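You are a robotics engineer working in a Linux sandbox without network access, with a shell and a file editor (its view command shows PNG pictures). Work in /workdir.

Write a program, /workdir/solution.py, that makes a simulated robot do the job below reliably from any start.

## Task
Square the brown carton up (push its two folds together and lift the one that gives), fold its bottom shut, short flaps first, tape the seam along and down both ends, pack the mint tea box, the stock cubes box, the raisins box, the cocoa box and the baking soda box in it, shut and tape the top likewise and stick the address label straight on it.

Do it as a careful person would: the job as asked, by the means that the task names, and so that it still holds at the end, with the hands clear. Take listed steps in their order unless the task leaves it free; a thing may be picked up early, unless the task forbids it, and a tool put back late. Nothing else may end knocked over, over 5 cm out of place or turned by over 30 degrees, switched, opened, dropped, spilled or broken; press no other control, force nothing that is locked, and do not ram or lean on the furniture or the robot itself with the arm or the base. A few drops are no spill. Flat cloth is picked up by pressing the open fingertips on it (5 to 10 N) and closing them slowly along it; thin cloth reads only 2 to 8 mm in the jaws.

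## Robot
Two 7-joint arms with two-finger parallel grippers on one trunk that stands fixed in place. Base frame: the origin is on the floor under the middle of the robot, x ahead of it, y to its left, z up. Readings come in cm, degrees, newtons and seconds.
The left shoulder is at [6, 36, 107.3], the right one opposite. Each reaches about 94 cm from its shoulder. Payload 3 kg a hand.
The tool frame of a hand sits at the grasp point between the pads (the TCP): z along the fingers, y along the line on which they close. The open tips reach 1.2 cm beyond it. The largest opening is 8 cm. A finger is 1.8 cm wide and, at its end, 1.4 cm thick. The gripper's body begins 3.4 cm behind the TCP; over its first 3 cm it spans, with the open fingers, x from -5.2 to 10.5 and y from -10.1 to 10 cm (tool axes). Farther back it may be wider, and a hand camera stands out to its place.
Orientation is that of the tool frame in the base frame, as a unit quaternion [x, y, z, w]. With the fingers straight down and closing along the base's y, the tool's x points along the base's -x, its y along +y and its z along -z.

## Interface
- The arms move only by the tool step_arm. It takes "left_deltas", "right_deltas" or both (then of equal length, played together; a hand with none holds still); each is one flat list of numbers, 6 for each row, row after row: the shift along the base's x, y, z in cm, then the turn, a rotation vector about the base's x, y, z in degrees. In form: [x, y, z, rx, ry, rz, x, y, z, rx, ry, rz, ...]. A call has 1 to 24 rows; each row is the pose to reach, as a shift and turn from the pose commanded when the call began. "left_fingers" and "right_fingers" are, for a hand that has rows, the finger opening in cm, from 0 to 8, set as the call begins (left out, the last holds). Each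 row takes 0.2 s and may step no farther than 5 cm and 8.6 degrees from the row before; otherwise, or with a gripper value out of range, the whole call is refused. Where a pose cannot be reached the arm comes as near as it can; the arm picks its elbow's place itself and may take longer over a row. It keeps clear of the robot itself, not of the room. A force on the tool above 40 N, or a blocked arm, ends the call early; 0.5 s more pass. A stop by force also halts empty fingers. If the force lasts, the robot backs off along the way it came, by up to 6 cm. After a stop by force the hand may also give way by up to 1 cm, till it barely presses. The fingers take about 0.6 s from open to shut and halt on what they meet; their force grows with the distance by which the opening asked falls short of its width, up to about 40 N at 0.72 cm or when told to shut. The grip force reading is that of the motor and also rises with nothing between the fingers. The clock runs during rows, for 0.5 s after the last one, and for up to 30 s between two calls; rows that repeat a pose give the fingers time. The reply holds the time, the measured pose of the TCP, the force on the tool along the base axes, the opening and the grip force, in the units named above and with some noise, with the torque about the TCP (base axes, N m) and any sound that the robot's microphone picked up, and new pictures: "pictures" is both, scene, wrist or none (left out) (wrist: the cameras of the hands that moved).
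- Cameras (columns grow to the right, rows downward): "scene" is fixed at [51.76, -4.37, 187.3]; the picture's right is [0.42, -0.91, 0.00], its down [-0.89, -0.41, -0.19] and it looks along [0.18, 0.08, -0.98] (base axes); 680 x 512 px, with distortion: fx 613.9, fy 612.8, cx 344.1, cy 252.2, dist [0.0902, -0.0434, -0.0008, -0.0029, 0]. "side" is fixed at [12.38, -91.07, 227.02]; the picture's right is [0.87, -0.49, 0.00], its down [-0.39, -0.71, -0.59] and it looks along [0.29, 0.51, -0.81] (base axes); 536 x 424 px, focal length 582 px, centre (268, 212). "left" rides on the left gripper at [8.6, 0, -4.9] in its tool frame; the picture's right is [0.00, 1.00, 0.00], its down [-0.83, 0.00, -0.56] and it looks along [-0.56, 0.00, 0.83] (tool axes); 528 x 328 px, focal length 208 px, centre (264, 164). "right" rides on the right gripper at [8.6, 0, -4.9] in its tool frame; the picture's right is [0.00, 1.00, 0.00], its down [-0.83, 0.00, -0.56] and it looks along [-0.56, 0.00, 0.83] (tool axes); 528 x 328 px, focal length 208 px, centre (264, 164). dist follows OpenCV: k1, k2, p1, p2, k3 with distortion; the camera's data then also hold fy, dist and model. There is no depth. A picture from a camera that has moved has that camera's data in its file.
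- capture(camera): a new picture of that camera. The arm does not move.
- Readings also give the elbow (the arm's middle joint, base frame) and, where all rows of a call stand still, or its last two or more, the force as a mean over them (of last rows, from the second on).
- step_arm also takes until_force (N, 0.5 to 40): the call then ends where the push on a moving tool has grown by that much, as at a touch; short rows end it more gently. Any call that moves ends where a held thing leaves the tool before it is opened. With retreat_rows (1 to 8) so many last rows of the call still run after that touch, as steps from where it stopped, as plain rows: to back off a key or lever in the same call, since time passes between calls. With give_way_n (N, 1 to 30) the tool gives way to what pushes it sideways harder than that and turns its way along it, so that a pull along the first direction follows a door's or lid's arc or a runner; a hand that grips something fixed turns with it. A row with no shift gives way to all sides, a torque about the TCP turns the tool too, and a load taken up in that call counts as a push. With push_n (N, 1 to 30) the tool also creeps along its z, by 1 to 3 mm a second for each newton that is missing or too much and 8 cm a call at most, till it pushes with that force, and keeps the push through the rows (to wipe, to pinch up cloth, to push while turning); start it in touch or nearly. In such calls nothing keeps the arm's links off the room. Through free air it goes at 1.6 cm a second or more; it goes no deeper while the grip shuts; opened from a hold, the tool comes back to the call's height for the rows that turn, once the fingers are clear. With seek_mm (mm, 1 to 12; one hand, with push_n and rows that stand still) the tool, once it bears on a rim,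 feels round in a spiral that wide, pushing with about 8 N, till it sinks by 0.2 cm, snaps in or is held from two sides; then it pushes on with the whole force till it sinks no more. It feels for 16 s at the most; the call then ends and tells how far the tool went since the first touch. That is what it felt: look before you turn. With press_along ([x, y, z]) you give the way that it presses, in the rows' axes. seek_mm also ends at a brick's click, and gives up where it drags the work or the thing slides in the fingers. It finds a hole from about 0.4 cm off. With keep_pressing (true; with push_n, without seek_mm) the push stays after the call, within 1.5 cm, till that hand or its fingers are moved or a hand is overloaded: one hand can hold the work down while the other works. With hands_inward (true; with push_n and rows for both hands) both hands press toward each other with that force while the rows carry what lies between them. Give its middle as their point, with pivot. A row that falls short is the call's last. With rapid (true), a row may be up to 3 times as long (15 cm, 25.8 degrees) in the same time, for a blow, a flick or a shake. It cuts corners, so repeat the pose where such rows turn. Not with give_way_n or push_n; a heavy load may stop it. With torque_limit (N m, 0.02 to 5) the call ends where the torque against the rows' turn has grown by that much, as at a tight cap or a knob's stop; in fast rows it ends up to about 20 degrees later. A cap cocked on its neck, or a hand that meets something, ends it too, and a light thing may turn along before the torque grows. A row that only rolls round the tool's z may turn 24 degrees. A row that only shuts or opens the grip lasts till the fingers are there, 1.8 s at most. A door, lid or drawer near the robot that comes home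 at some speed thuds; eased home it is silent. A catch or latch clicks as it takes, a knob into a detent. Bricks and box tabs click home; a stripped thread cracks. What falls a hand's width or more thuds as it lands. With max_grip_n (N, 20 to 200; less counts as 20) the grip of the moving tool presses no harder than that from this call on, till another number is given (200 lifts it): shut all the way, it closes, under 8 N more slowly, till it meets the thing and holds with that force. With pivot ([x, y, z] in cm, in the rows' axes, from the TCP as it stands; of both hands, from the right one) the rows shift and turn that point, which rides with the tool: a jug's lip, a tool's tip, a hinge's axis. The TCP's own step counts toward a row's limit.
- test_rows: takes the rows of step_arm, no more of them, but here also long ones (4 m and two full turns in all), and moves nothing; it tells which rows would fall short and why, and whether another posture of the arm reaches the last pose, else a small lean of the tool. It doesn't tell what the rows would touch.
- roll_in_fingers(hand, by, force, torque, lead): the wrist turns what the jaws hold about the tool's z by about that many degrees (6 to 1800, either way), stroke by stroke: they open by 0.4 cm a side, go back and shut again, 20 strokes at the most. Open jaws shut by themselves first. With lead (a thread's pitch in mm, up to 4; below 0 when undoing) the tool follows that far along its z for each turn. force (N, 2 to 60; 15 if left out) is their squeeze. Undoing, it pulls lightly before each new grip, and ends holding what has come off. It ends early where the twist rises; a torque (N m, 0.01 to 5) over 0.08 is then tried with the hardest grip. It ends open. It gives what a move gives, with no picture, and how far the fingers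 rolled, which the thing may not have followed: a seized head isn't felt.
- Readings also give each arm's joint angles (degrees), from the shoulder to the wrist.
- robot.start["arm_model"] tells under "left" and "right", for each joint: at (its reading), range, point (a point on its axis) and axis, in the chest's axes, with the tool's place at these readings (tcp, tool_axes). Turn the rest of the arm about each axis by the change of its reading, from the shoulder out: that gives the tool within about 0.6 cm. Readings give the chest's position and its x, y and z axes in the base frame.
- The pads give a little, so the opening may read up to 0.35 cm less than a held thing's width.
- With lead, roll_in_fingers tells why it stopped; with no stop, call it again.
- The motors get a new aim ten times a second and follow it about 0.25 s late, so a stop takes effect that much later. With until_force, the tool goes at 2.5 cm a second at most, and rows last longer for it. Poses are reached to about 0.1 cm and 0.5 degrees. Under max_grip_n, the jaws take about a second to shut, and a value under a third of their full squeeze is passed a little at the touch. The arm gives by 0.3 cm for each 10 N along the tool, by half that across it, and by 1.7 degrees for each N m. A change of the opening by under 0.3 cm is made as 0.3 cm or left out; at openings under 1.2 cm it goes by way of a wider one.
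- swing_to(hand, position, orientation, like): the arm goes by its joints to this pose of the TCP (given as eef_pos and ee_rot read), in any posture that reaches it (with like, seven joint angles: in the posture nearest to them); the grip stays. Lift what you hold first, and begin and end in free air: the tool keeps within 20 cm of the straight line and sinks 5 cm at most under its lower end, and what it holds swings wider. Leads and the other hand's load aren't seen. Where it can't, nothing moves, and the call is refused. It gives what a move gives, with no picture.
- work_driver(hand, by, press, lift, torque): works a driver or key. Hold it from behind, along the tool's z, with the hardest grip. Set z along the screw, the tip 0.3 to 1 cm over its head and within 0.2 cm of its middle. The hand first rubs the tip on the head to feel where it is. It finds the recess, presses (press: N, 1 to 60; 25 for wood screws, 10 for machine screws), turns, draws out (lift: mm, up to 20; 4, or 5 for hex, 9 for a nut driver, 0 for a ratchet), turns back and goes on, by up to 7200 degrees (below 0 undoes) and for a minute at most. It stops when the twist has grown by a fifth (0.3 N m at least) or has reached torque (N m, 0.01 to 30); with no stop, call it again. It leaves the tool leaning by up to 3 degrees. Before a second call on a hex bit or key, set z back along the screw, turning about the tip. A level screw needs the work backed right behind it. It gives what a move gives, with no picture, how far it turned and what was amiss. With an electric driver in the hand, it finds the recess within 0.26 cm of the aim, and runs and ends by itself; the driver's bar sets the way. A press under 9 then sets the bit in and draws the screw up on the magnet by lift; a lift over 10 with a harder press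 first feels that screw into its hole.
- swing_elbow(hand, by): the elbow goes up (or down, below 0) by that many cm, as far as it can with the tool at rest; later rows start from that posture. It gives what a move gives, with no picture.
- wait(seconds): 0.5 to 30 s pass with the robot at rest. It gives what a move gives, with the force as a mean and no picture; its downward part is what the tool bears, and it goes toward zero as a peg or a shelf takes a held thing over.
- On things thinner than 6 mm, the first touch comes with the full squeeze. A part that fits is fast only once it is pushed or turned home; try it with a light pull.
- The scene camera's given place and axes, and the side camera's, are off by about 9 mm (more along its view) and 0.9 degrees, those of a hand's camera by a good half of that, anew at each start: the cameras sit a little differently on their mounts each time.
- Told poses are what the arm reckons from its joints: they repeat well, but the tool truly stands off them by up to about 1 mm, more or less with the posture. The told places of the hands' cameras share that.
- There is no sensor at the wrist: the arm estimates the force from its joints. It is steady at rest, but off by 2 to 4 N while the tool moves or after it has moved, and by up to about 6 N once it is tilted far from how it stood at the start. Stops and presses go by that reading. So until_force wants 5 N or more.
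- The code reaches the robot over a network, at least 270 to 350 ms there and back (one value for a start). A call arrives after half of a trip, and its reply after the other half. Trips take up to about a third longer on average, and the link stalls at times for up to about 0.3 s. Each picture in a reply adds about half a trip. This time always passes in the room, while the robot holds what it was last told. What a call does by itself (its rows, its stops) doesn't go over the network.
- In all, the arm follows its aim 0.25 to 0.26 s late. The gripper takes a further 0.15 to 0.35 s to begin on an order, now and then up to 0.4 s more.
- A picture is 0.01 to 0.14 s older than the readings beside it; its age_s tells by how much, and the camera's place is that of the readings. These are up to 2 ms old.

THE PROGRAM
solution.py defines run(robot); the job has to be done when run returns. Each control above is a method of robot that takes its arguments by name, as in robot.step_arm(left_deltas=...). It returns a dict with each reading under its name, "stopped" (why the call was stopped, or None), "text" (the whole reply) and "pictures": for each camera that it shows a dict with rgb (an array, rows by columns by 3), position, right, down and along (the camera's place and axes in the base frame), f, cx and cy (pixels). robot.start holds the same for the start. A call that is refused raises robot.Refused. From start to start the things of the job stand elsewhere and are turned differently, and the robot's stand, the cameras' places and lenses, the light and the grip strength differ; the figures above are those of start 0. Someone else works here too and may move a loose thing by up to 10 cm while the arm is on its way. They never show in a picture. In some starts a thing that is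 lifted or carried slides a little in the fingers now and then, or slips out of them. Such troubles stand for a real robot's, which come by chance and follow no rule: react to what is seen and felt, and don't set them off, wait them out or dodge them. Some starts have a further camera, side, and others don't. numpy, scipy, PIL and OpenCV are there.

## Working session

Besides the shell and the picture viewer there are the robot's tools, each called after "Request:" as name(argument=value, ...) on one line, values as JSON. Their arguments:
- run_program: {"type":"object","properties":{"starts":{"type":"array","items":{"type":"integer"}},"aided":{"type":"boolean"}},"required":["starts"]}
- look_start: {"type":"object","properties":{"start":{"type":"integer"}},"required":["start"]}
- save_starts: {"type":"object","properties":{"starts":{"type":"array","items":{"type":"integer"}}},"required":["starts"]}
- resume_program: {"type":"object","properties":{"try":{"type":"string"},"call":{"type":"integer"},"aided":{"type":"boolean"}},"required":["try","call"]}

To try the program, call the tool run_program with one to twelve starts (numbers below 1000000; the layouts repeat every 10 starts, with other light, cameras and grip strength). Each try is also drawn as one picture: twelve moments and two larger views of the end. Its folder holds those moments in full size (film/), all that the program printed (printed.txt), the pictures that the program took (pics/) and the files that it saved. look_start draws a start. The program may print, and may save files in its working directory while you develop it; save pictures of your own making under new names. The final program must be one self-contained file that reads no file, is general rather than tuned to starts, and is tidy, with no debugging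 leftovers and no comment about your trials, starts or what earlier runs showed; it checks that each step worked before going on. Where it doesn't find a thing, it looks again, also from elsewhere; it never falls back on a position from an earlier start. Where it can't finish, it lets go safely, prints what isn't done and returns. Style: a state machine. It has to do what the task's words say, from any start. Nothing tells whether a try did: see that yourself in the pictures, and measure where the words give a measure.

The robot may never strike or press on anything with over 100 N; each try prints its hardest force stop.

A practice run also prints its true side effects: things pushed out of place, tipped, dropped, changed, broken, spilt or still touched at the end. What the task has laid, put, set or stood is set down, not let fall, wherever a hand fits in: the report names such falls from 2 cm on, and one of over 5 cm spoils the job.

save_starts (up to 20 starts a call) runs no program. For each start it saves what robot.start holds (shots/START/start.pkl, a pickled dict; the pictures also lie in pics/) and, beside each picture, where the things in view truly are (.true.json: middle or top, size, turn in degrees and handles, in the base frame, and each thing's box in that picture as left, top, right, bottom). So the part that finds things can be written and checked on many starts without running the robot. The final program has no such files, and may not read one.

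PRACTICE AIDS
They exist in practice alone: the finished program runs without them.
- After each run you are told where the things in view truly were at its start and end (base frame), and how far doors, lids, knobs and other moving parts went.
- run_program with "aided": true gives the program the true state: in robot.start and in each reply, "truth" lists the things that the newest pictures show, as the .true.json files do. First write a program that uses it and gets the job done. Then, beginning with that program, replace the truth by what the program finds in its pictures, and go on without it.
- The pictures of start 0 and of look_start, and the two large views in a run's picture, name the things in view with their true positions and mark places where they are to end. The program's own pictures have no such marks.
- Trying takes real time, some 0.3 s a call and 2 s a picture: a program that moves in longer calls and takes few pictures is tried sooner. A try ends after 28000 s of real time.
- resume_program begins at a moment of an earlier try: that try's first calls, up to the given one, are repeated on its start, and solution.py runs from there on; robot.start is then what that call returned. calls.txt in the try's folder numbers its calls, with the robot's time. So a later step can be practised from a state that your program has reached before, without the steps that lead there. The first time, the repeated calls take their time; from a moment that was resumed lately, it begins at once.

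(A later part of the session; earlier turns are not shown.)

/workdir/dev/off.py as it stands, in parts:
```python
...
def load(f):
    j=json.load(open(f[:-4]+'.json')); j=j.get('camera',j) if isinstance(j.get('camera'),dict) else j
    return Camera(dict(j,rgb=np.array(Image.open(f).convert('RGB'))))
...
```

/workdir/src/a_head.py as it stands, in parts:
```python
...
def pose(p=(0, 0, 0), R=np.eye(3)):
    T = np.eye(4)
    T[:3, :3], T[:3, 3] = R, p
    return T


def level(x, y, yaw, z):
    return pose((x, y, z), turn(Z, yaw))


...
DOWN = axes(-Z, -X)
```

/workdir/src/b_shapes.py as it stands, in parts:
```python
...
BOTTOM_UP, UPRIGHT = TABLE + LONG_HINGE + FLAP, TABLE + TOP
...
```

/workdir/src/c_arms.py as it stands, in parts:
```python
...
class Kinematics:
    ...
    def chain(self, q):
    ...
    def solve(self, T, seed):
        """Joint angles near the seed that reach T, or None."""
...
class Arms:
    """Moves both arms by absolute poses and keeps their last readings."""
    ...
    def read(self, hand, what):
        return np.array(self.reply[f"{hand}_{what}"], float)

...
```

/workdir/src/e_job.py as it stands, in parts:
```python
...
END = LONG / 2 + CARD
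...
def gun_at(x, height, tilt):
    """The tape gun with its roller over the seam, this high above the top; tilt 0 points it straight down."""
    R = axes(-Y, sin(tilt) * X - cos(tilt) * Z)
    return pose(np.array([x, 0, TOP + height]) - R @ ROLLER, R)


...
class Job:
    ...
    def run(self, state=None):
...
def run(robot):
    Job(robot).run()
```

Request:
run_program(starts=[0,2,3,4,8], aided=true)

```text
start 0: the program ran to its end; ended at 779 s after 398 calls; force stops 0; side effects: none; picture: runs/048_start0/film.png
truly, at the start (base frame, cm): mint tea box middle [76.3, 29.6, 76.0], turned 160.0 degrees; brown carton inside top [68.2, 10.3, 81.8], turned -103.0 degrees; stock cubes box middle [65.1, 37.7, 75.3], turned 131.0 degrees; raisins box middle [93.8, 38.0, 75.6], turned -46.0 degrees; cocoa box middle [76.9, 38.8, 76.0], turned 24.0 degrees; baking soda box middle [88.9, 29.0, 75.5], turned 17.0 degrees; address label middle [62.3, -39.7, 81.5], turned -101.0 degrees; brown carton back bottom flap middle [60.5, -3.4, 75.1], turned to 0.0 degrees (shut 90.0, open 0.0); brown carton right bottom flap middle [60.1, -6.9, 74.4], turned to -0.0 degrees (shut 90.0, open 0.0); brown carton back wall middle [69.1, -5.4, 75.1], turned to 178.0 degrees (shut 90.0, open 0.0); brown carton front bottom flap middle [63.8, 11.2, 74.2], turned to 0.0 degrees (shut 90.0, open 0.0); brown carton left bottom flap middle [65.0, 14.6, 74.8], turned to 0.0 degrees (shut 90.0, open 0.0); brown carton back top flap middle [77.8, -7.3, 75.1], turned to 0.0 degrees (shut 90.0, open 0.0); brown carton left wall middle [73.3, 12.7, 74.8], turned to 2.0 degrees (shut 90.0, open 0.0); label feeder middle [64.9, -40.1, 77.7], turned -101.0 degrees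; green tape gun middle [80.2, -22.5, 76.9], turned -4.0 degrees
truly, at the end (base frame, cm): brown carton middle [61.1, 8.7, 86.6], turned -180.0 degrees; mint tea box middle [76.3, 29.6, 76.0], turned 160.0 degrees; brown carton inside top [61.2, 1.0, 91.1], turned -180.0 degrees; stock cubes box middle [65.1, 37.7, 75.3], turned 131.0 degrees; raisins box middle [93.8, 38.0, 75.6], turned -46.0 degrees; cocoa box middle [76.9, 38.8, 76.0], turned 24.0 degrees; baking soda box middle [88.9, 29.0, 75.5], turned 17.0 degrees; address label middle [62.3, -39.7, 81.5], turned -101.0 degrees; brown carton right bottom flap middle [53.5, 0.9, 91.0], turned to 94.1 degrees (shut 90.0, open 0.0); brown carton right wall middle [49.7, 1.0, 86.6], turned to 87.8 degrees (shut 90.0, open 0.0); brown carton front bottom flap middle [61.1, 4.9, 91.7], turned to 90.4 degrees (shut 90.0, open 0.0); label feeder middle [64.9, -40.1, 77.7], turned -101.0 degrees; brown carton back wall middle [60.6, -6.7, 86.6], turned to 92.2 degrees (shut 90.0, open 0.0); brown carton back bottom flap middle [60.6, -2.8, 91.7], turned to 90.2 degrees (shut 90.0, open 0.0)
truly, parts that move: brown carton back bottom flap turns from 90 (shut) to 0 (open) degrees: 0 at the start, -2.4 to 90.4 on the way, 90.2 at the end; brown carton right bottom flap turns from 90 (shut) to 0 (open) degrees: -0 at the start, -0 to 156.8 on the way, 94.1 at the end; brown carton back wall turns from 90 (shut) to 0 (open) degrees: 178 at the start, 45 to 178 on the way, 92.2 at the end; brown carton front bottom flap turns from 90 (shut) to 0 (open) degrees: 0 at the start, -1.5 to 90.4 on the way, 90.4 at the end; brown carton left bottom flap turns from 90 (shut) to 0 (open) degrees: 0 at the start, 0 to 153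 on the way, 92.2 at the end; brown carton back top flap turns from 90 (shut) to 0 (open) degrees: 0 at the start, -0.1 to 1.1 on the way, 0.7 at the end; brown carton left wall turns from 90 (shut) to 0 (open) degrees: 2 at the start, 2 to 135 on the way, 87.8 at the end; brown carton front top flap turns from 90 (shut) to 0 (open) degrees: 0 at the start, 0 to 2.1 on the way, 1.4 at the end
check_tape: a move ended early: out of reach
check_tape: a move ended early: out of reach
tape: a move ended early: stopped in row 6 (right hand): the held thing left the tool; the commanded pose is now the measured one
take_gun: the tape gun is not to be seen
take_gun: the tape gun is not to be seen
take_gun: the tape gun is not to be seen
take_gun: the tape gun is not to be seen
Giving up: too many tries
Not done: tape its bottom; pack the boxes; fold its top shut; tape its top; stick the label on

start 2: the program ran to its end; ended at 738 s after 308 calls; force stops 0; side effects: none; picture: runs/048_start2/film.png
truly, at the start (base frame, cm): brown carton middle [67.9, -2.0, 74.2], turned -70.0 degrees; mint tea box middle [75.6, 26.7, 76.0], turned -86.0 degrees; brown carton inside top [63.7, -3.5, 81.8], turned -70.0 degrees; stock cubes box middle [63.5, 16.4, 75.3], turned -5.0 degrees; raisins box middle [65.0, 30.9, 75.6], turned 44.0 degrees; cocoa box middle [92.5, 30.8, 76.0], turned 11.0 degrees; baking soda box middle [88.5, 19.9, 75.5], turned 106.0 degrees; address label middle [65.4, -49.0, 81.5], turned -90.0 degrees; brown carton back bottom flap middle [64.6, -19.1, 75.1], turned to 0.0 degrees (shut 90.0, open 0.0); brown carton back wall middle [73.0, -16.1, 75.1], turned to 178.0 degrees (shut 90.0, open 0.0); brown carton front bottom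 flap middle [59.5, -5.0, 74.2], turned to 0.0 degrees (shut 90.0, open 0.0); brown carton left bottom flap middle [58.7, -1.6, 74.8], turned to 0.0 degrees (shut 90.0, open 0.0); green tape gun middle [78.1, -33.3, 76.9], turned -2.0 degrees; label feeder middle [68.0, -49.0, 77.7], turned -90.0 degrees; brown carton left wall middle [66.7, 1.3, 74.8], turned to 2.0 degrees (shut 90.0, open 0.0); brown carton back top flap middle [81.3, -13.0, 75.1], turned to 0.0 degrees (shut 90.0, open 0.0)
truly, at the end (base frame, cm): brown carton middle [68.4, 5.5, 86.6], turned 163.0 degrees; mint tea box middle [75.6, 26.7, 76.0], turned -86.0 degrees; brown carton inside top [66.1, -1.8, 91.1], turned 163.0 degrees; stock cubes box middle [64.3, 22.8, 75.3], turned 180.0 degrees; raisins box middle [65.0, 30.9, 75.6], turned 44.0 degrees; cocoa box middle [92.5, 30.8, 76.0], turned 11.0 degrees; baking soda box middle [88.5, 19.9, 75.5], turned 106.0 degrees; address label middle [65.4, -49.0, 81.5], turned -90.0 degrees; brown carton back wall middle [63.9, -9.2, 86.6], turned to 89.6 degrees (shut 90.0, open 0.0); brown carton right wall middle [55.5, 1.5, 86.6], turned to 90.4 degrees (shut 90.0, open 0.0); brown carton back bottom flap middle [65.0, -5.5, 91.7], turned to 90.4 degrees (shut 90.0, open 0.0); brown carton right bottom flap middle [59.1, 0.4, 91.2], turned to 92.2 degrees (shut 90.0, open 0.0)
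truly, parts that move: brown carton back bottom flap turns from 90 (shut) to 0 (open) degrees: 0 at the start, -2.4 to 90.5 on the way, 90.4 at the end; brown carton back wall turns from 90 (shut) to 0 (open) degrees: 178 at the start, 45 to 178 on the way, 89.6 at the end; brown carton front bottom flap turns from 90 (shut) to 0 (open) degrees: 0 at the start, -1.5 to 90.4 on the way, 90.4 at the end; brown carton left bottom flap turns from 90 (shut) to 0 (open) degrees: 0 at the start, 0 to 155.8 on the way, 94 at the end; brown carton left wall turns from 90 (shut) to 0 (open) degrees: 2 at the start, 2 to 135 on the way, 90.4 at the end; brown carton back top flap turns from 90 (shut) to 0 (open) degrees: 0 at the start, 0 to 1.4 on the way, 1.3 at the end; brown carton left top flap turns from 90 (shut) to 0 (open) degrees: 0 at the start, 0 to 0 on the way, 0 at the end; brown carton right bottom flap turns from 90 (shut) to 0 (open) degrees: -0 at the start, -0 to 153.1 on the way, 92.2 at the end
check_tape: tape is missing
tape: a move ended early: out of reach
tape: a move ended early: out of reach
tape: a move ended early: out of reach
tape: a move ended early: out of reach
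Giving up: too many tries
Not done: tape its bottom; pack the boxes; fold its top shut; tape its top; stick the label on

start 3: the program ran to its end; ended at 357 s after 157 calls; force stops 0; side effects: none; picture: runs/048_start3/film.png
truly, at the start (base frame, cm): brown carton middle [71.0, 20.5, 74.2], turned -90.0 degrees; mint tea box middle [57.7, 35.3, 76.0], turned -165.0 degrees; brown carton inside top [66.5, 20.5, 81.8], turned -90.0 degrees; stock cubes box middle [62.7, 50.3, 75.3], turned -129.0 degrees; raisins box middle [88.7, 26.0, 75.6], turned -89.0 degrees; cocoa box middle [69.6, 39.8, 76.0], turned -124.0 degrees; baking soda box middle [84.0, 48.5, 75.5], turned -159.0 degrees; address label middle [61.5, -28.0, 81.5], turned -90.0 degrees; brown carton back bottom flap middle [62.1, 5.5, 75.1], turned to 0.0 degrees (shut 90.0, open 0.0); brown carton back wall middle [71.0, 5.5, 75.1], turned to 178.0 degrees (shut 90.0, open 0.0); label feeder middle [64.1, -28.0, 77.7], turned -90.0 degrees; green tape gun middle [72.9, -14.5, 76.9], turned 0.0 degrees; brown carton left bottom flap middle [62.5, 24.0, 74.8], turned to 0.0 degrees (shut 90.0, open 0.0); brown carton front bottom flap middle [62.1, 20.5, 74.2], turned to 0.0 degrees (shut 90.0, open 0.0); brown carton back top flap middle [79.9, 5.5, 75.1], turned to 0.0 degrees (shut 90.0, open 0.0); brown carton left wall middle [71.0, 24.0, 74.8], turned to 2.0 degrees (shut 90.0, open 0.0)
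truly, at the end (base frame, cm): brown carton middle [67.2, 14.8, 86.6], turned 159.0 degrees; mint tea box middle [73.5, 50.1, 76.0], turned -90.0 degrees; brown carton inside top [64.4, 7.6, 91.1], turned 159.0 degrees; stock cubes box middle [62.7, 50.3, 75.3], turned -129.0 degrees; raisins box middle [88.7, 26.0, 75.6], turned -89.0 degrees; cocoa box middle [69.6, 39.8, 76.0], turned -124.0 degrees; baking soda box middle [84.0, 48.5, 75.5], turned -159.0 degrees; address label middle [61.5, -28.0, 81.5], turned -90.0 degrees; brown carton right wall middle [53.6, 11.8, 86.6], turned to 87.3 degrees (shut 90.0, open 0.0); brown carton right bottom flap middle [57.0, 10.3, 90.3], turned to 105.8 degrees (shut 90.0, open 0.0); brown carton front bottom flap middle [67.2, 14.9, 95.5], turned to -1.3 degrees (shut 90.0, open 0.0); brown carton right top flap middle [53.7, 11.8, 78.2], turned to -0.0 degrees (shut 90.0, open 0.0); label feeder middle [64.1, -28.0, 77.7], turned -90.0 degrees; yellow ramekin middle [61.0, -43.0, 75.6], turned -90.0 degrees; drawer peg middle [59.0, -56.9, 78.9], turned -90.0 degrees; brown carton back bottom flap middle [61.0, 0.8, 95.5], turned to 1.0 degrees (shut 90.0, open 0.0)
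truly, parts that move: brown carton back bottom flap turns from 90 (shut) to 0 (open) degrees: 0 at the start, -2.3 to 3.5 on the way, 1 at the end; brown carton back wall turns from 90 (shut) to 0 (open) degrees: 178 at the start, 45 to 178 on the way, 92.7 at the end; brown carton left bottom flap turns from 90 (shut) to 0 (open) degrees: 0 at the start, 0 to 158.8 on the way, 105.5 at the end; brown carton front bottom flap turns from 90 (shut) to 0 (open) degrees: 0 at the start, -1.5 to 0.1 on the way, -1.3 at the end; brown carton back top flap turns from 90 (shut) to 0 (open) degrees: 0 at the start, -0.1 to 0.5 on the way, 0.5 at the end; brown carton left wall turns from 90 (shut) to 0 (open) degrees: 2 at the start, 2 to 135 on the way, 87.3 at the end; brown carton right wall turns from 90 (shut) to 0 (open) degrees: 2 at the start, 2 to 135 on the way, 87.3 at the end; brown carton right bottom flap turns from 90 (shut) to 0 (open) degrees: -0 at the start, -0 to 167 on the way, 105.8 at the end
fold_short_flaps: a move ended early: out of reach
fold_short_flaps: a move ended early: out of reach
fold_short_flaps: a move ended early: out of reach
fold_short_flaps: a move ended early: out of reach
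Giving up: too many tries
Not done: fold its bottom shut; tape its bottom; pack the boxes; fold its top shut; tape its top; stick the label on

start 4: the program ran to its end; ended at 326 s after 157 calls; force stops 0; side effects: none; picture: runs/048_start4/film.png
truly, at the start (base frame, cm): mint tea box middle [86.2, 22.9, 76.0], turned 31.0 degrees; brown carton inside top [61.2, 16.1, 81.8], turned -94.0 degrees; stock cubes box middle [67.4, 44.1, 75.3], turned -78.0 degrees; raisins box middle [84.2, 9.3, 75.6], turned 16.0 degrees; cocoa box middle [78.7, 45.8, 76.0], turned -113.0 degrees; baking soda box middle [91.5, 34.9, 75.5], turned -95.0 degrees; address label middle [61.5, -33.0, 81.5], turned -90.0 degrees; brown carton back bottom flap middle [55.6, 1.5, 75.1], turned to 0.0 degrees (shut 90.0, open 0.0); brown carton left bottom flap middle [57.4, 19.9, 74.8], turned to 0.0 degrees (shut 90.0, open 0.0); brown carton front bottom flap middle [56.8, 16.5, 74.2], turned to 0.0 degrees (shut 90.0, open 0.0); brown carton back wall middle [64.5, 0.8, 75.1], turned to 178.0 degrees (shut 90.0, open 0.0); brown carton left wall middle [65.9, 19.3, 74.8], turned to 2.0 degrees (shut 90.0, open 0.0)
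truly, at the end (base frame, cm): brown carton middle [67.3, 7.7, 86.6], turned 163.0 degrees; mint tea box middle [86.2, 22.9, 76.0], turned 31.0 degrees; brown carton inside top [65.0, 0.4, 91.1], turned 163.0 degrees; stock cubes box middle [67.4, 44.1, 75.3], turned -78.0 degrees; raisins box middle [83.0, 33.5, 75.6], turned 90.0 degrees; cocoa box middle [78.7, 45.8, 76.0], turned -113.0 degrees; baking soda box middle [91.5, 34.9, 75.5], turned -95.0 degrees; address label middle [61.5, -33.0, 81.5], turned -90.0 degrees; label feeder middle [64.1, -33.0, 77.7], turned -90.0 degrees; brown carton right wall middle [54.1, 3.8, 86.6], turned to 87.5 degrees (shut 90.0, open 0.0); brown carton right bottom flap middle [57.6, 2.5, 91.1], turned to 93.4 degrees (shut 90.0, open 0.0); yellow ramekin middle [61.0, -48.0, 75.6], turned -90.0 degrees; brown carton back bottom flap middle [63.0, -3.9, 94.1], turned to 51.2 degrees (shut 90.0, open 0.0); brown carton back wall middle [62.2, -6.7, 86.6], turned to 92.5 degrees (shut 90.0, open 0.0); brown carton front bottom flap middle [66.4, 4.9, 94.1], turned to 50.9 degrees (shut 90.0, open 0.0); brown carton right top flap middle [54.1, 3.8, 78.2], turned to -0.0 degrees (shut 90.0, open 0.0)
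truly, parts that move: brown carton back bottom flap turns from 90 (shut) to 0 (open) degrees: 0 at the start, -2.4 to 88.8 on the way, 51.2 at the end; brown carton left bottom flap turns from 90 (shut) to 0 (open) degrees: 0 at the start, 0 to 154.9 on the way, 93.7 at the end; brown carton front bottom flap turns from 90 (shut) to 0 (open) degrees: 0 at the start, -1.5 to 88.3 on the way, 50.9 at the end; brown carton back wall turns from 90 (shut) to 0 (open) degrees: 178 at the start, 45 to 178 on the way, 92.5 at the end; brown carton left wall turns from 90 (shut) to 0 (open) degrees: 2 at the start, 2 to 135 on the way, 87.5 at the end; brown carton back top flap turns from 90 (shut) to 0 (open) degrees: 0 at the start, -0.2 to 1.4 on the way, 1.3 at the end; brown carton front top flap turns from 90 (shut) to 0 (open) degrees: 0 at the start, 0 to 0.9 on the way, 0.9 at the end; brown carton right wall turns from 90 (shut) to 0 (open) degrees: 2 at the start, 2 to 135 on the way, 87.5 at the end
take_gun: a move ended early: stopped in row 4 (right hand): the held thing left the tool; the commanded pose is now the measured one
take_gun: a move ended early: stopped in row 3 (right hand): the force on the tool changed by as much as was asked; the commanded pose now lies on the row's line, as far along as the tool got
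take_gun: a move ended early: stopped in row 3 (right hand): the force on the tool changed by as much as was asked; the commanded pose now lies on the row's line, as far along as the tool got
take_gun: a move ended early: stopped in row 4 (right hand): the force on the tool changed by as much as was asked; the commanded pose now lies on the row's line, as far along as the tool got
Giving up: too many tries
Not done: tape its bottom; pack the boxes; fold its top shut; tape its top; stick the label on

start 8: the program ran to its end; ended at 796 s after 331 calls; force stops 0; side effects: none; picture: runs/048_start8/film.png
truly, at the start (base frame, cm): brown carton middle [71.0, 10.5, 74.2], turned -90.0 degrees; mint tea box middle [67.2, 27.9, 76.0], turned 135.0 degrees; brown carton inside top [66.6, 10.5, 81.8], turned -90.0 degrees; stock cubes box middle [90.6, 25.7, 75.3], turned 81.0 degrees; raisins box middle [58.2, 30.1, 75.6], turned -82.0 degrees; cocoa box middle [71.9, 39.6, 76.0], turned -143.0 degrees; baking soda box middle [55.1, 16.6, 75.5], turned 72.0 degrees; address label middle [66.9, -38.9, 81.5], turned -106.0 degrees; brown carton right bottom flap middle [62.5, -8.0, 74.4], turned to -0.0 degrees (shut 90.0, open 0.0); brown carton back bottom flap middle [62.1, -4.5, 75.1], turned to 0.0 degrees (shut 90.0, open 0.0); brown carton back wall middle [71.0, -4.5, 75.1], turned to 178.0 degrees (shut 90.0, open 0.0); green tape gun middle [77.3, -21.5, 76.9], turned -2.0 degrees; label feeder middle [69.4, -39.7, 77.7], turned -106.0 degrees; brown carton front bottom flap middle [62.1, 10.5, 74.2], turned to 0.0 degrees (shut 90.0, open 0.0); brown carton back top flap middle [79.9, -4.5, 75.1], turned to 0.0 degrees (shut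 90.0, open 0.0); brown carton left bottom flap middle [62.5, 14.0, 74.8], turned to 0.0 degrees (shut 90.0, open 0.0)
truly, at the end (base frame, cm): brown carton middle [68.0, 7.7, 79.2], turned -15.0 degrees; mint tea box middle [67.0, 3.8, 76.3], turned -15.0 degrees; brown carton inside top [65.9, 0.3, 74.8], turned -15.0 degrees; stock cubes box middle [65.5, -2.9, 75.8], turned -15.0 degrees; raisins box middle [65.6, -2.9, 78.7], turned -15.0 degrees; cocoa box middle [66.9, 3.2, 80.3], turned 165.0 degrees; baking soda box middle [65.5, -2.9, 81.8], turned 165.0 degrees; address label middle [67.3, 3.5, 84.5], turned -105.0 degrees; yellow ramekin middle [61.0, -53.0, 75.6], turned -90.0 degrees; label feeder middle [69.4, -39.7, 77.7], turned -106.0 degrees
truly, parts that move: brown carton right bottom flap turns from 90 (shut) to 0 (open) degrees: -0 at the start, -0 to 157.3 on the way, 90.6 at the end; brown carton back bottom flap turns from 90 (shut) to 0 (open) degrees: 0 at the start, -2.3 to 90.4 on the way, 90 at the end; brown carton back wall turns from 90 (shut) to 0 (open) degrees: 178 at the start, 45 to 178 on the way, 92.6 at the end; brown carton front bottom flap turns from 90 (shut) to 0 (open) degrees: 0 at the start, -1.5 to 90.4 on the way, 90 at the end; brown carton back top flap turns from 90 (shut) to 0 (open) degrees: 0 at the start, -79.1 to 90.4 on the way, 90.1 at the end; brown carton left bottom flap turns from 90 (shut) to 0 (open) degrees: 0 at the start, 0 to 153.1 on the way, 89.7 at the end; brown carton left wall turns from 90 (shut) to 0 (open) degrees: 2 at the start, 2 to 135 on the way, 87.4 at the end; brown carton right wall turns from 90 (shut) to 0 (open) degrees: 2 at the start, 2 to 135 on the way, 87.4 at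 the end
The carton is packed, taped and labelled.
```

```bash
cd /workdir; cat > dev/lg.sh <<'E'
#!/bin/bash
# lg.sh run(048_start0) from-call to-call [width] [q] : compact log
awk -v a=$2 -v b=$3 '/^#[0-9]+ /{n=substr($1,2)+0} n>=a&&n<=b' /workdir/runs/$1*/log.txt | grep -v " capture " | grep -v "^   carton" | sed -E 's/ t=[0-9.]+//; s/step_arm //; s/ +/ /g; s/\[ /[/g; s/left_fingers/lf/; s/right_fingers/rf/; s/stops so far: [0-9]+ ;//; s/\((left|right) hand\): the force on the tool changed.*/TOUCH/; s/out of reach, approached as far as the arm can/OOR/; s/the commanded pose.*//; s/ n=[0-9]+//g; s/\. /.0 /g; s/\(1 is at the shoulder\)//' | ( case "$5" in q) sed -E 's/ M=\[[^]]*\]//g';; m) sed -E 's/ q=\[[^]]*\]//g';; *) sed -E 's/ [qM]=\[[^]]*\]//g';; esac ) | cut -c1-${4:-220}
E
cat > dev/st.sh <<'E'
#!/bin/bash
# st.sh run : states and troubles
for d in /workdir/runs/$1*; do echo -n "$(basename $d): "; awk '/^#[0-9]+ /{n=substr($1,2)+0} /^== /{printf "%s@%d ",$2,n} /^!! /{printf "[!!%d] ",n}' $d/log.txt; echo; done
E
chmod +x dev/st.sh; dev/st.sh 048
```

```text
048_start0: survey@0 make_room@14 slide_flat@14 make_room@24 slide_flat@24 make_room@34 slide_flat@34 make_room@44 slide_flat@44 make_room@54 slide_flat@54 make_room@64 slide_flat@64 make_room@74 slide_flat@74 make_room@84 slide_flat@84 make_room@94 slide_flat@94 make_room@104 slide_flat@104 make_room@114 slide_flat@114 make_room@124 slide_flat@124 make_room@134 slide_flat@134 make_room@144 slide_flat@144 make_room@154 slide_flat@154 make_room@164 slide_flat@164 make_room@174 slide_flat@174 make_room@184 slide_flat@184 square_up@184 stand_up@200 fold_short_flaps@218 fold_long_flaps@234 take_gun@244 tape@250 return_gun@270 check_tape@275 [!!285] take_gun@290 tape@296 return_gun@316 check_tape@321 [!!331] take_gun@336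 tape@342 [!!344] take_gun@350 [!!358] take_gun@363 [!!371] take_gun@376 [!!384] take_gun@389 [!!397] 
048_start2: survey@0 make_room@14 slide_flat@25 make_room@35 slide_flat@35 make_room@45 slide_flat@45 make_room@55 slide_flat@55 make_room@65 slide_flat@65 make_room@75 slide_flat@75 make_room@85 slide_flat@85 square_up@85 stand_up@101 fold_short_flaps@119 fold_long_flaps@132 take_gun@142 tape@148 return_gun@168 check_tape@173 [!!182] take_gun@187 tape@193 [!!208] take_gun@218 tape@224 [!!239] take_gun@250 tape@256 [!!271] take_gun@281 tape@287 [!!302] 
048_start3: survey@0 make_room@14 slide_flat@24 make_room@39 slide_flat@39 square_up@39 stand_up@55 fold_short_flaps@73 [!!84] fold_short_flaps@95 [!!106] fold_short_flaps@117 [!!128] fold_short_flaps@139 [!!150] 
048_start4: survey@0 make_room@14 slide_flat@26 make_room@36 slide_flat@36 make_room@46 slide_flat@46 make_room@56 slide_flat@56 make_room@66 slide_flat@66 square_up@66 stand_up@82 fold_short_flaps@100 fold_long_flaps@110 take_gun@120 [!!126] take_gun@132 [!!138] take_gun@143 [!!147] take_gun@152 [!!156] 
048_start8: survey@0 make_room@14 slide_flat@35 make_room@45 slide_flat@45 square_up@45 stand_up@61 fold_short_flaps@79 fold_long_flaps@92 take_gun@102 tape@108 return_gun@128 check_tape@133 turn_over@142 spread_flaps@156 pack@180 pack@190 pack@202 pack@212 pack@222 fold_short_flaps@237 fold_long_flaps@247 take_gun@257 tape@263 return_gun@283 check_tape@288 take_label@297 lay_label@304 press_label@311 
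```

```bash
cd /workdir; dev/lg.sh 048_start0 15 44 200 | head -24; echo; dev/lg.sh 048_start0 219 229 300 q; echo;  dev/lg.sh 048_start0 280 285 330 q;  dev/lg.sh 048_start0 338 344 230 m
```

```text
#15 lf=0.0 rf=0.0 |l p=[71.5 13.5 84.1] F=[0.3 0.1 -1.2] o=0.0 |r p=[66.3 -8.9 84.3] F=[-0.4 0.6 0.2] o=0.0 
 fit carton 1 views [70.9 1.8 -13.0 2.0 0.0 -0.0 0.0 -0.0 ] -> [70.8 1.8 -13.0 2.0 0.0 -0.0 0.0 -0.0 ] 0.64
#17 |l p=[71.5 13.4 77.6] F=[0.9 0.7 -0.5] o=0.0 |r p=[66.3 -8.9 77.7] F=[-0.4 -0.7 0.4] o=0.0 
#18 |l p=[71.5 13.5 76.2] F=[0.6 1.7 2.3] o=0.0 |r p=[66.4 -9.0 76.5] F=[-0.2 0.0 4.1] o=0.0 
#19 |l p=[65.5 13.5 76.2] F=[2.9 -0.4 3.2] o=0.0 |r p=[65.7 -9.5 76.5] F=[1.8 -0.8 3.5] o=0.0 
#20 |l p=[65.5 13.4 82.1] F=[1.4 -0.9 -2.3] o=0.0 |r p=[65.5 -9.5 82.2] F=[0.8 -0.8 -1.2] o=0.0 
#21 |l p=[58.9 16.9 96.0 ] F=[1.4 -1.0 -0.5] o=0.0 |r p=[58.9 -13.0 96.0 ] F=[0.4 -1.5 1.5] o=0.0 
 fit carton 3 views [67.5 2.0 0.0 2.0 0.0 -0.0 0.0 -0.0 ] -> [67.5 2.0 0.4 1.9 0.0 -0.0 0.0 -0.0 ] 0.96
== make_room
== slide_flat
#25 lf=0.0 rf=0.0 |l p=[65.4 13.5 84.1] F=[0.0 0.9 1.0 ] o=0.0 |r p=[65.6 -9.5 84.2] F=[0.2 -0.9 -0.3] o=0.0 
 fit carton 1 views [67.5 2.0 0.4 1.9 0.0 -0.0 0.0 -0.0 ] -> [67.6 2.0 0.3 1.9 0.0 -0.0 0.0 -0.0 ] 0.57
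#27 |l p=[65.5 13.5 77.6] F=[-0.9 1.2 -0.7] o=0.0 |r p=[65.6 -9.5 77.7] F=[-0.4 -0.6 -0.2] o=0.0 
#28 |l p=[65.5 13.5 76.2] F=[0.1 1.7 2.7] o=0.0 |r p=[65.6 -9.5 76.5] F=[-1.7 -0.3 5.0 ] o=0.0 
#29 |l p=[65.5 13.5 76.2] F=[0.2 1.2 2.9] o=0.0 |r p=[65.7 -9.5 76.5] F=[0.0 0.4 3.8] o=0.0 
#30 |l p=[65.5 13.6 82.0 ] F=[1.9 -0.6 -2.5] o=0.0 |r p=[65.5 -9.5 82.2] F=[-0.3 -0.7 0.0 ] o=0.0 
#31 |l p=[58.9 16.9 95.9] F=[2.4 0.0 0.0 ] o=0.0 |r p=[58.9 -12.9 96.0 ] F=[0.4 -0.3 -0.5] o=0.0 
 fit carton 3 views [67.5 2.0 0.0 1.9 0.0 -0.0 0.0 -0.0 ] -> [67.5 2.0 0.3 1.9 0.0 -0.0 0.0 -0.0 ] 0.94
== make_room
== slide_flat
#35 lf=0.0 rf=0.0 |l p=[65.5 13.4 84.1] F=[0.4 -0.3 0.7] o=0.0 |r p=[65.7 -9.6 84.3] F=[-0.2 -0.6 1.3] o=0.0 
 fit carton 1 views [67.5 2.0 0.3 1.9 0.0 -0.0 0.0 -0.0 ] -> [67.6 2.0 0.3 1.9 0.0 -0.0 0.0 -0.0 ] 0.65
#37 |l p=[65.5 13.4 77.5] F=[-0.4 0.5 1.1] o=0.0 |r p=[65.6 -9.6 77.7] F=[0.0 -0.5 -0.6] o=0.0 
#38 |l p=[65.5 13.4 76.2] F=[-0.8 -0.6 3.0 ] o=0.0 |r p=[65.7 -9.5 76.5] F=[-0.8 -1.0 4.5] o=0.0 

#219 rf=8.0 lf=8.0 |l p=[48.2 4.5 102.4] F=[0.2 -1.5 -0.4] o=7.99 q=[-29, -15, 66, 137, 14, 36, -79] |r p=[83.3 -6.3 106.0 ] F=[1.0 -0.7 -0.1] o=7.99 q=[18, 47, 10, 56, -28, 61, -39] 
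 fit carton 1 views [66.3 -1.1 -17.1 85.4 2.5 0.7 0.2 1.2] -> [66.3 -1.2 -17.1 85.4 2.5 0.7 0.2 1.2] 0.98
#221 |l p=[48.3 4.5 97.4] F=[1.7 0.1 0.3] o=7.99 q=[-44, -6, 82, 140, 1, 27, -69] |r p=[83.3 -6.3 101.1] F=[-0.8 -0.3 -0.5] o=7.99 q=[18, 48, 10, 61, -29, 55, -36] 
#222 |l p=[53.3 2.9 88.0 ] F=[5.8 -1.5 1.3] o=7.99 q=[-96, -26, 135, 130, 35, 20, -95] |r p=[79.0 -4.9 89.3] F=[-4.7 0.7 0.5] o=7.99 q=[15, 58, 15, 58, -18, 63, -42] 
#223 wait seconds=8 |l p=[53.3 2.9 88.0 ] F=[5.6 -1.3 1.1] o=7.99 q=[-96, -26, 135, 130, 35, 20, -95] |r p=[79.0 -4.9 89.3] F=[-4.2 0.8 0.0 ] o=7.99 q=[15, 58, 15, 58, -18, 63, -42] 
#224 |l p=[53.5 2.8 102.2] F=[1.7 -1.5 -1.2] o=7.99 q=[-72, -9, 107, 127, 6, 36, -76] |r p=[79.2 -5.1 105.3] F=[0.8 -1.6 0.5] o=7.99 q=[18, 40, 12, 67, -25, 60, -37] 
#225 |l p=[53.5 2.8 102.2] F=[2.1 -1.5 -1.3] o=7.99 q=[-72, -9, 107, 128, 6, 36, -76] |r p=[79.2 -5.1 105.4] F=[0.8 -1.4 0.6] o=7.99 q=[18, 40, 12, 67, -25, 60, -37] left hand OOR: row 1 (row 1: the arm would meet the other arm; short by 2.0 cm and 0.0 degrees)
#226 |l p=[53.5 2.8 102.2] F=[2.1 -1.5 -1.4] o=7.99 q=[-72, -9, 107, 128, 6, 36, -76] |r p=[79.2 -5.1 105.4] F=[0.8 -1.4 0.6] o=7.99 q=[18, 40, 12, 67, -25, 60, -37] left hand OOR: row 1 (row 1: the arm would meet the other arm; short by 2.3 cm and 0.0 degrees)
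#227 |l p=[53.5 2.8 102.2] F=[2.1 -1.5 -1.3] o=7.99 q=[-72, -9, 107, 128, 6, 36, -76] left hand OOR: row 1 (row 1: the arm would meet the other arm; short by 2.3 cm and 0.0 degrees)
#228 |l p=[53.5 2.8 102.2] F=[2.1 -1.5 -1.3] o=7.99 q=[-72, -9, 107, 128, 6, 36, -76] left hand OOR: row 1 (row 1: the arm would meet the other arm; short by 3.6 cm and 0.0 degrees)
#229 swing_to hand=left |l p=[62.5 23.7 108.3] F=[0.2 -0.6 -1.3] o=7.99 q=[-2, 2, 12, 116, 14, 57, -76] 

#280 |l p=[62.5 32.1 108.0 ] F=[0.1 -1.9 -0.3] o=4.0 q=[10, 1, -9, 117, 16, 59, -84] |r p=[54.3 -32.1 108.0 ] F=[0.5 -1.7 0.9] o=4.98 q=[-24, -18, 25, 137, 22, 51, -56] 
#281 rf=8.0 |r p=[78.8 -3.9 99.8] F=[0.1 -0.4 0.7] o=7.99 q=[8, 52, 32, 57, -34, 71, -128] 
#282 lf=8.0 |l p=[55.0 2.7 100.0 ] F=[0.3 0.2 0.0 ] o=7.99 q=[29, 12, 6, 114, -2, 54, 20] left hand OOR: row 9 (row 9: the arm would meet the other arm; short by 0.4 cm and 1.0 degrees)
#283 lf=8.0 |l p=[55.0 2.7 100.6] F=[-0.2 0.4 0.0 ] o=7.99 q=[29, 11, 6, 114, -2, 55, 20] 
#284 swing_to hand=left |l p=[54.9 10.3 100.6] F=[1.7 -0.6 -2.1] o=7.99 q=[25, 5, 3, 122, 0, 53, 13] 
#285 |l p=[54.9 2.8 99.9] F=[1.6 1.5 -3.0 ] o=7.99 q=[28, 12, 6, 114, -1, 54, 21] left hand OOR: row 2 (row 2: the arm would meet the other arm; short by 0.5 cm and 0.0 degrees)
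!! a move ended early: out of reach
 fit tape gun 1 views [71.1 -24.1 -1.6] -> [71.2 -24.3 -0.5] 0.82
#339 |r p=[76.8 -24.3 80.5] F=[0.2 -1.3 -0.3] M=[-0.12, -0.08, -0.14] o=4.98 
#340 until_force=10 |r p=[76.9 -24.4 77.0 ] F=[-0.5 -2.0 0.6] M=[-0.13, -0.28, -0.19] o=4.98 
#341 rf=0.0 |r p=[76.8 -24.4 76.8] F=[-0.1 -2.3 0.4] M=[-0.2, -0.23, -0.25] o=2.18 
#342 |r p=[76.9 -24.4 84.9] F=[0.5 -0.4 -5.2] M=[-0.28, 0.02, -0.19] o=2.18 
== tape
#343 |r p=[84.3 -9.3 114.3] F=[1.4 -2.3 -3.5] M=[-0.32, 0.21, 0.27] o=2.18 
#344 |r p=[86.2 -5.3 113.9] F=[0.6 -4.5 1.7] M=[-0.47, -0.07, 0.33] o=0.0 heard: thud ; stopped in row 6 (right hand): the held thing left the tool; 
!! a move ended early: stopped in row 6 (right hand): the held thing left the tool; 
```

```bash
cd /workdir; dev/lg.sh 048_start3 70 85 330 q; echo; dev/lg.sh 048_start2 119 130 300 q | cut -c1-300; echo; dev/lg.sh 048_start2 148 168 240 q; dev/lg.sh 048_start2 206 208 330 q
```

```text
#70 |l p=[60.1 22.8 107.9] F=[-0.5 0.6 -0.5] o=4.0 q=[-16, -2, 26, 121, 16, 56, -75] |r p=[51.4 -5.7 108.1] F=[1.3 2.2 0.9] o=3.5 q=[1, -8, 32, 129, 10, 45, -16] 
 fit carton 3 views [64.0 6.0 -17.0 92.2 0.0 0.0 0.0 0.0 ] -> [64.7 6.0 -16.9 85.9 1.9 1.0 0.9 1.0 ] 0.97
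== fold_short_flaps
#74 rf=8.0 lf=8.0 |l p=[46.6 11.5 102.4] F=[0.3 0.2 -0.5] o=8.0 q=[-6, -19, 39, 147, 15, 34, -85] |r p=[81.4 0.9 106.4] F=[1.4 0.8 -0.9] o=8.0 q=[18, 51, 23, 52, -44, 64, -28] 
 fit carton 1 views [64.7 6.0 -16.9 85.9 1.9 1.0 0.9 1.0 ] -> [64.7 6.0 -16.9 85.9 1.9 1.0 0.9 1.0 ] 0.00
#76 |l p=[60.8 22.8 107.9] F=[-0.8 1.7 -0.7] o=8.0 q=[-16, 0, 27, 120, 15, 56, -75] |r p=[52.1 -5.8 108.0 ] F=[1.5 1.9 -0.5] o=8.0 q=[-2, -7, 34, 128, 9, 45, -17] 
 fit carton 3 views [64.7 6.0 -16.9 85.9 1.9 1.0 0.9 1.0 ] -> [64.7 6.0 -16.9 86.0 3.4 0.8 0.7 1.4] 0.93
#80 rf=8.0 lf=8.0 |l p=[46.5 11.5 102.3] F=[0.2 0.9 0.4] o=8.0 q=[-6, -19, 39, 147, 14, 34, -85] |r p=[81.4 0.7 106.4] F=[-0.9 1.7 -0.9] o=8.0 q=[17, 51, 24, 52, -46, 64, -28] 
#81 |l p=[46.5 11.5 97.3] F=[0.3 1.1 -0.1] o=8.0 q=[-9, -12, 42, 150, 9, 25, -81] |r p=[81.4 0.9 101.5] F=[-0.2 2.2 1.1] o=8.0 q=[17, 52, 23, 58, -47, 58, -24] 
#82 |l p=[51.7 9.9 88.0 ] F=[3.5 -1.0 0.5] o=8.0 q=[-9, 15, 35, 140, -40, 16, -46] |r p=[77.2 2.2 89.8] F=[-3.8 2.9 3.5] o=8.0 q=[15, 62, 27, 54, -34, 64, -31] 
#83 wait seconds=8 |l p=[51.6 9.9 88.0 ] F=[3.0 0.3 0.4] o=8.0 q=[-10, 15, 35, 140, -40, 16, -46] |r p=[77.2 2.2 89.8] F=[-3.4 3.3 3.0 ] o=8.0 q=[15, 62, 27, 54, -34, 64, -31] 
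#84 |l p=[52.3 9.7 99.4] F=[0.3 0.5 -0.8] o=8.0 q=[-19, -3, 49, 138, -2, 29, -75] |r p=[77.1 2.1 103.8] F=[-0.4 3.8 -0.6] o=8.0 q=[15, 47, 28, 62, -41, 64, -26] left hand OOR: row 13 (row 13: the arm would meet the other arm; short by 1.3 cm and 0.0 degrees)
!! a move ended early: out of reach
#85 |l p=[52.3 9.7 99.7] F=[1.0 0.9 -1.0 ] o=8.0 q=[-19, -4, 49, 138, -1, 30, -76] |r p=[77.2 2.1 104.5] F=[-0.7 1.1 -0.8] o=8.0 q=[15, 47, 28, 61, -41, 65, -26] left hand OOR: row 1 (row 1: the arm would meet the other arm; short by 2.2 cm and 0.0 degrees)

 fit carton 3 views [65.2 -1.0 -17.0 92.5 0.0 0.0 0.0 0.0 ] -> [65.9 -1.4 -17.4 85.8 0.4 0.4 0.7 1.9] 0.91
== fold_short_flaps
#120 rf=8.0 lf=8.0 |l p=[47.9 4.5 102.4] F=[0.1 -1.9 0.9] o=8.0 q=[-3, -8, 41, 138, 1, 34, -69] |r p=[82.8 -6.7 106.0 ] F=[-0.1 0.8 0.2] o=7.99 q=[20, 45, 7, 60, -25, 59, -39] 
 fit carton 1 views [65.9 -1.4 -17.4 85.8 0.4 0.4 0.7 1.9] -> [66.0 -1.4 -17.4 85.8 0.4 0.4 0.7 1.9] 0.93
#122 |l p=[47.9 4.4 97.4] F=[-1.0 -0.9 0.7] o=8.0 q=[-5, -2, 42, 140, -9, 27, -62] |r p=[82.9 -6.7 101.0 ] F=[0.2 0.2 0.8] o=7.99 q=[20, 46, 6, 64, -26, 53, -37] 
#123 |l p=[53.0 2.8 88.0 ] F=[5.2 -0.8 3.4] o=8.0 q=[1, 22, 32, 130, -42, 22, -40] |r p=[78.5 -5.3 89.5] F=[-3.5 1.1 2.4] o=8.0 q=[16, 56, 12, 60, -15, 62, -43] 
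#124 wait seconds=8 |l p=[53.0 2.8 88.0 ] F=[5.0 -0.6 3.4] o=8.0 q=[1, 22, 32, 130, -42, 22, -40] |r p=[78.6 -5.3 89.4] F=[-2.4 1.9 2.7] o=8.0 q=[16, 56, 12, 60, -15, 62, -43] 
#125 |l p=[53.2 2.7 102.3] F=[2.3 -1.4 1.7] o=8.0 q=[-10, 3, 46, 128, -11, 36, -63] |r p=[79.1 -5.5 105.0 ] F=[0.6 1.0 0.8] o=7.99 q=[18, 43, 10, 62, -19, 66, -41] 
#126 |l p=[53.6 3.4 104.5] F=[1.7 -2.5 0.3] o=8.0 q=[-10, 1, 46, 126, -7, 40, -66] |r p=[76.2 -6.2 105.1] F=[0.5 1.2 -0.2] o=7.99 q=[5, 37, 28, 74, -29, 63, -32] left hand OOR: row 2 (row 2: the arm would meet the other arm; short by 1.9 cm and 4.0 degrees)
#127 |l p=[53.7 32.0 104.5] F=[1.7 -1.0 -0.1] o=8.0 q=[-17, -17, 21, 144, 16, 39, -113] |r p=[76.2 -32.1 105.2] F=[-0.2 1.3 0.4] o=7.99 q=[-19, 23, 26, 96, -18, 50, -55] 
#128 |l p=[62.2 15.4 108.0 ] F=[1.4 0.5 0.4] o=8.0 q=[-12, 6, 30, 113, 11, 56, -65] 
#129 |r p=[53.4 -13.2 108.1] F=[-0.7 1.2 0.2] o=7.99 q=[-11, -12, 35, 132, 16, 46, -29] 

#148 |r p=[74.4 -35.0 86.5] F=[-1.4 0.8 -5.7] o=2.18 q=[-11, 39, 14, 94, -12, 49, 9] 
== tape
#149 |r p=[80.6 -18.4 116.5] F=[-1.6 -0.4 -6.1] o=2.18 q=[-17, 30, 28, 80, 49, 57, 52] 
#150 |r p=[84.0 -9.2 113.9] F=[-1.1 -1.0 -4.2] o=2.18 q=[-17, 47, 41, 75, 77, 51, 63] 
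 fit carton 1 views [65.7 -1.7 -17.8 87.4 50.9 94.8 51.5 94.1] -> [65.8 -1.8 -17.9 87.4 50.9 94.8 51.5 94.1] 1.00
#152 lf=4.0 |l p=[57.7 0.9 100.3] F=[1.9 1.1 1.3] o=4.0 q=[7, 13, 28, 119, -17, 36, 29] 
#153 |l p=[57.8 0.8 93.2] F=[2.2 0.2 9.9] o=3.92 q=[10, 20, 24, 120, -25, 28, 35] 
#154 |r p=[83.1 -8.9 105.1] F=[-0.8 -0.5 -3.2] o=2.18 q=[-18, 52, 41, 78, 80, 50, 54] 
#155 |r p=[80.9 -8.2 105.2] F=[0.3 -1.9 -4.1] o=2.18 q=[-20, 49, 42, 84, 83, 49, 50] 
#156 |r p=[79.6 -7.9 105.1] F=[5.4 -2.9 -4.2] o=2.18 q=[-21, 47, 44, 88, 85, 48, 46] heard: rip
#157 |r p=[79.6 -7.8 110.1] F=[2.1 -2.5 -2.3] o=2.18 q=[-22, 42, 44, 88, 84, 48, 52] heard: rip, rip
#158 |r p=[70.2 -4.8 111.1] F=[0.9 -1.8 -4.2] o=2.18 q=[-30, 29, 52, 108, 99, 48, 35] 
#159 |l p=[73.0 1.5 95.4] F=[-1.0 0.5 0.1] o=4.0 q=[-16, 59, 52, 75, 3, 59, -91] 
#160 swing_elbow hand=left by=25 |l p=[73.0 1.5 95.4] F=[1.5 -1.3 -0.3] o=4.0 q=[0, 49, 26, 74, 30, 63, -104] left hand OOR: row 1
#161 |l p=[73.1 1.5 93.3] F=[-3.5 -0.6 14.6] o=4.02 q=[1, 50, 26, 74, 29, 62, -105] 
#162 |r p=[57.9 -0.8 110.9] F=[0.5 -0.1 -3.6] o=2.18 q=[-37, 8, 62, 129, 118, 56, 36] heard: snap
#163 |r p=[36.3 6.2 97.5] F=[-0.7 -0.2 -3.4] o=2.18 q=[-49, -20, 99, 156, 159, 78, -54] 
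#164 |r p=[37.6 5.8 97.5] F=[-7.1 1.8 -4.3] o=2.18 q=[-53, -22, 101, 155, 157, 80, -52] heard: rip
#165 |r p=[37.6 5.8 93.5] F=[-5.0 0.8 -3.4] o=2.18 q=[-67, -27, 116, 154, 161, 86, -53] heard: rip
#166 |r p=[46.4 2.9 103.8] F=[-3.8 0.2 -5.6] o=2.18 q=[-64, -1, 97, 146, 136, 64, -11] heard: snap
#167 |r p=[36.9 6.0 103.7] F=[-0.9 -1.3 -3.4] o=2.18 q=[-68, 18, 113, 153, 147, 53, -31] 
#168 |l p=[78.5 18.5 101.5] F=[0.8 0.5 1.4] o=4.0 q=[-10, 52, 24, 58, 26, 84, -106] 
== return_gun
#206 |l p=[73.5 1.5 93.3] F=[-2.7 1.9 12.4] o=4.0 q=[6, 50, 18, 72, 35, 65, -107] 
#207 |r p=[58.4 -0.6 110.8] F=[-0.7 -1.4 -0.1] o=2.18 q=[-48, 91, 105, 126, 70, -14, 28] heard: rip, snap, rip
#208 |r p=[46.4 3.2 109.3] F=[-0.2 -0.2 -3.5] o=2.18 q=[-46, 85, 91, 151, -3, -32, 64] right hand OOR: row 7 (row 7: joint 6 at its end ; short by 0.3 cm and 1.0 degrees)
!! a move ended early: out of reach
```

```bash
cd /workdir/dev; cat > t9.py <<'E'
exec(open('vo.py').read())
np.set_printoptions(precision=0)
S=pickle.load(open('/workdir/shots/1/start.pkl','rb'))
class R: start=S
K=Arms(R).kinematics
def family(k,T,q):
    k.low[4],k.high[4],k.low[5]=-9,9,-9
    q=k.solve(T,q); out=[]
    if q is None: return out
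    for sgn in (1,-1):
        p=q.copy(); prev=None
        for _ in range(26):
            now,pts,dirs=k.chain(np.radians(p))
            J=np.vstack([np.cross(dirs,now[:3,3]-pts).T/30,dirs.T]); n=np.linalg.svd(J)[2][-1]
            n=n*(sgn*np.sign(n[0]) if prev is None else np.sign(n@prev)); prev=n
            p=k.solve(T,p+10*n)
            if p is None: break
            out.append((k.chain(np.radians(p))[1][3],p))
    return out
G=pose((5.6,0,0),DOWN)
for spot in ((64.6,3.9,-17),(65.7,-1.7,-17),(64.6,6,-17),(64.6,6,-10),(64.6,-1,-10),(64.6,6,-5),(66,-1,-5)):
  for h in (BOTTOM_UP,):
    C=level(*spot,h); print(spot,'far',K['right'].solve(C@gun_at(END+5,4,0)@G,[2,44,19,70,92,54,63]),K['right'].solve(C@gun_at(END+4,-5,0)@G,[2,44,19,70,92,54,63]))
    f=family(K['right'],C@gun_at(-END-2.1,-0.9,80)@G,[14,12,38,146,156,64,-76])
    f.sort(key=lambda e:e[0][1])
    print('   ',' '.join(f'y{e[1]:.0f}z{e[2]:.0f}:{q[4]:.0f}/{q[5]:.0f}' for e,q in f[::5]))
E
python3 t9.py
```

```text
(64.6, 3.9, -17) far [ 2. 44. 20. 70. 92. 54. 63.] [ 1. 49. 21. 74. 96. 55. 53.]
    y-48z107:157/29 y-48z107:157/29 y-48z107:157/29 y-45z119:151/39 y-36z133:152/54 y-29z137:156/63 y-26z137:158/66 y-24z137:160/68 y-20z136:164/72 y-13z126:177/77 y-12z112:190/75
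(65.7, -1.7, -17) far [-2. 43. 18. 71. 91. 59. 64.] [-3. 48. 19. 75. 94. 60. 54.]
    y-53z107:154/24 y-53z107:154/24 y-53z110:151/26 y-47z126:143/42 y-35z137:147/61 y-30z138:150/68 y-28z138:151/70 y-27z138:152/71 y-24z138:155/74 y-15z131:169/83 y-11z118:184/85
(64.6, 6, -17) far [ 4. 45. 20. 68. 92. 52. 63.] [ 3. 50. 21. 72. 96. 53. 53.]
    y-46z107:158/30 y-46z107:158/30 y-46z107:158/30 y-44z117:154/37 y-35z131:153/52 y-28z136:157/61 y-25z137:160/65 y-23z137:162/67 y-18z135:167/71 y-12z124:179/74 y-11z113:188/73
(64.6, 6, -10) far [ 7. 53. 18. 56. 85. 58. 70.] [ 6. 56. 19. 61. 89. 59. 60.]
    y-49z107:151/19 y-49z107:151/20 y-49z107:151/20 y-46z121:140/34 y-36z134:141/54 y-29z137:145/65 y-27z138:147/69 y-25z137:149/72 y-21z136:154/77 y-13z127:169/86 y-11z117:181/88
(64.6, -1, -10) far [ 1. 48. 18. 64. 86. 64. 68.] [-0. 52. 18. 69. 89. 65. 58.]
    y-56z107:145/14 y-56z107:145/14 y-54z116:135/24 y-46z131:131/48 y-33z138:137/69 y-31z139:139/73 y-30z139:140/74 y-30z139:140/74 y-28z139:141/76 y-19z135:153/89 y-11z121:175/98
(64.6, 6, -5) far [10. 61. 18. 42. 80. 64. 77.] [ 9. 63. 18. 51. 84. 64. 66.]
    y-51z107:143/12 y-51z107:142/12 y-51z109:140/14 y-47z124:129/34 y-36z136:132/58 y-30z138:136/69 y-28z138:138/72 y-26z138:139/75 y-23z137:143/81 y-13z129:160/95 y-10z112:184/99
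(66, -1, -5) far [ 4. 59. 17. 45. 80. 69. 76.] [ 3. 61. 17. 53. 83. 69. 66.]
    y-58z108:127/6 y-58z108:127/6 y-56z117:117/19 y-47z132:118/48 y-34z138:125/72 y-31z139:127/76 y-31z139:127/77 y-30z139:128/78 y-28z139:129/81 y-17z133:144/99 y-9z120:170/111
```

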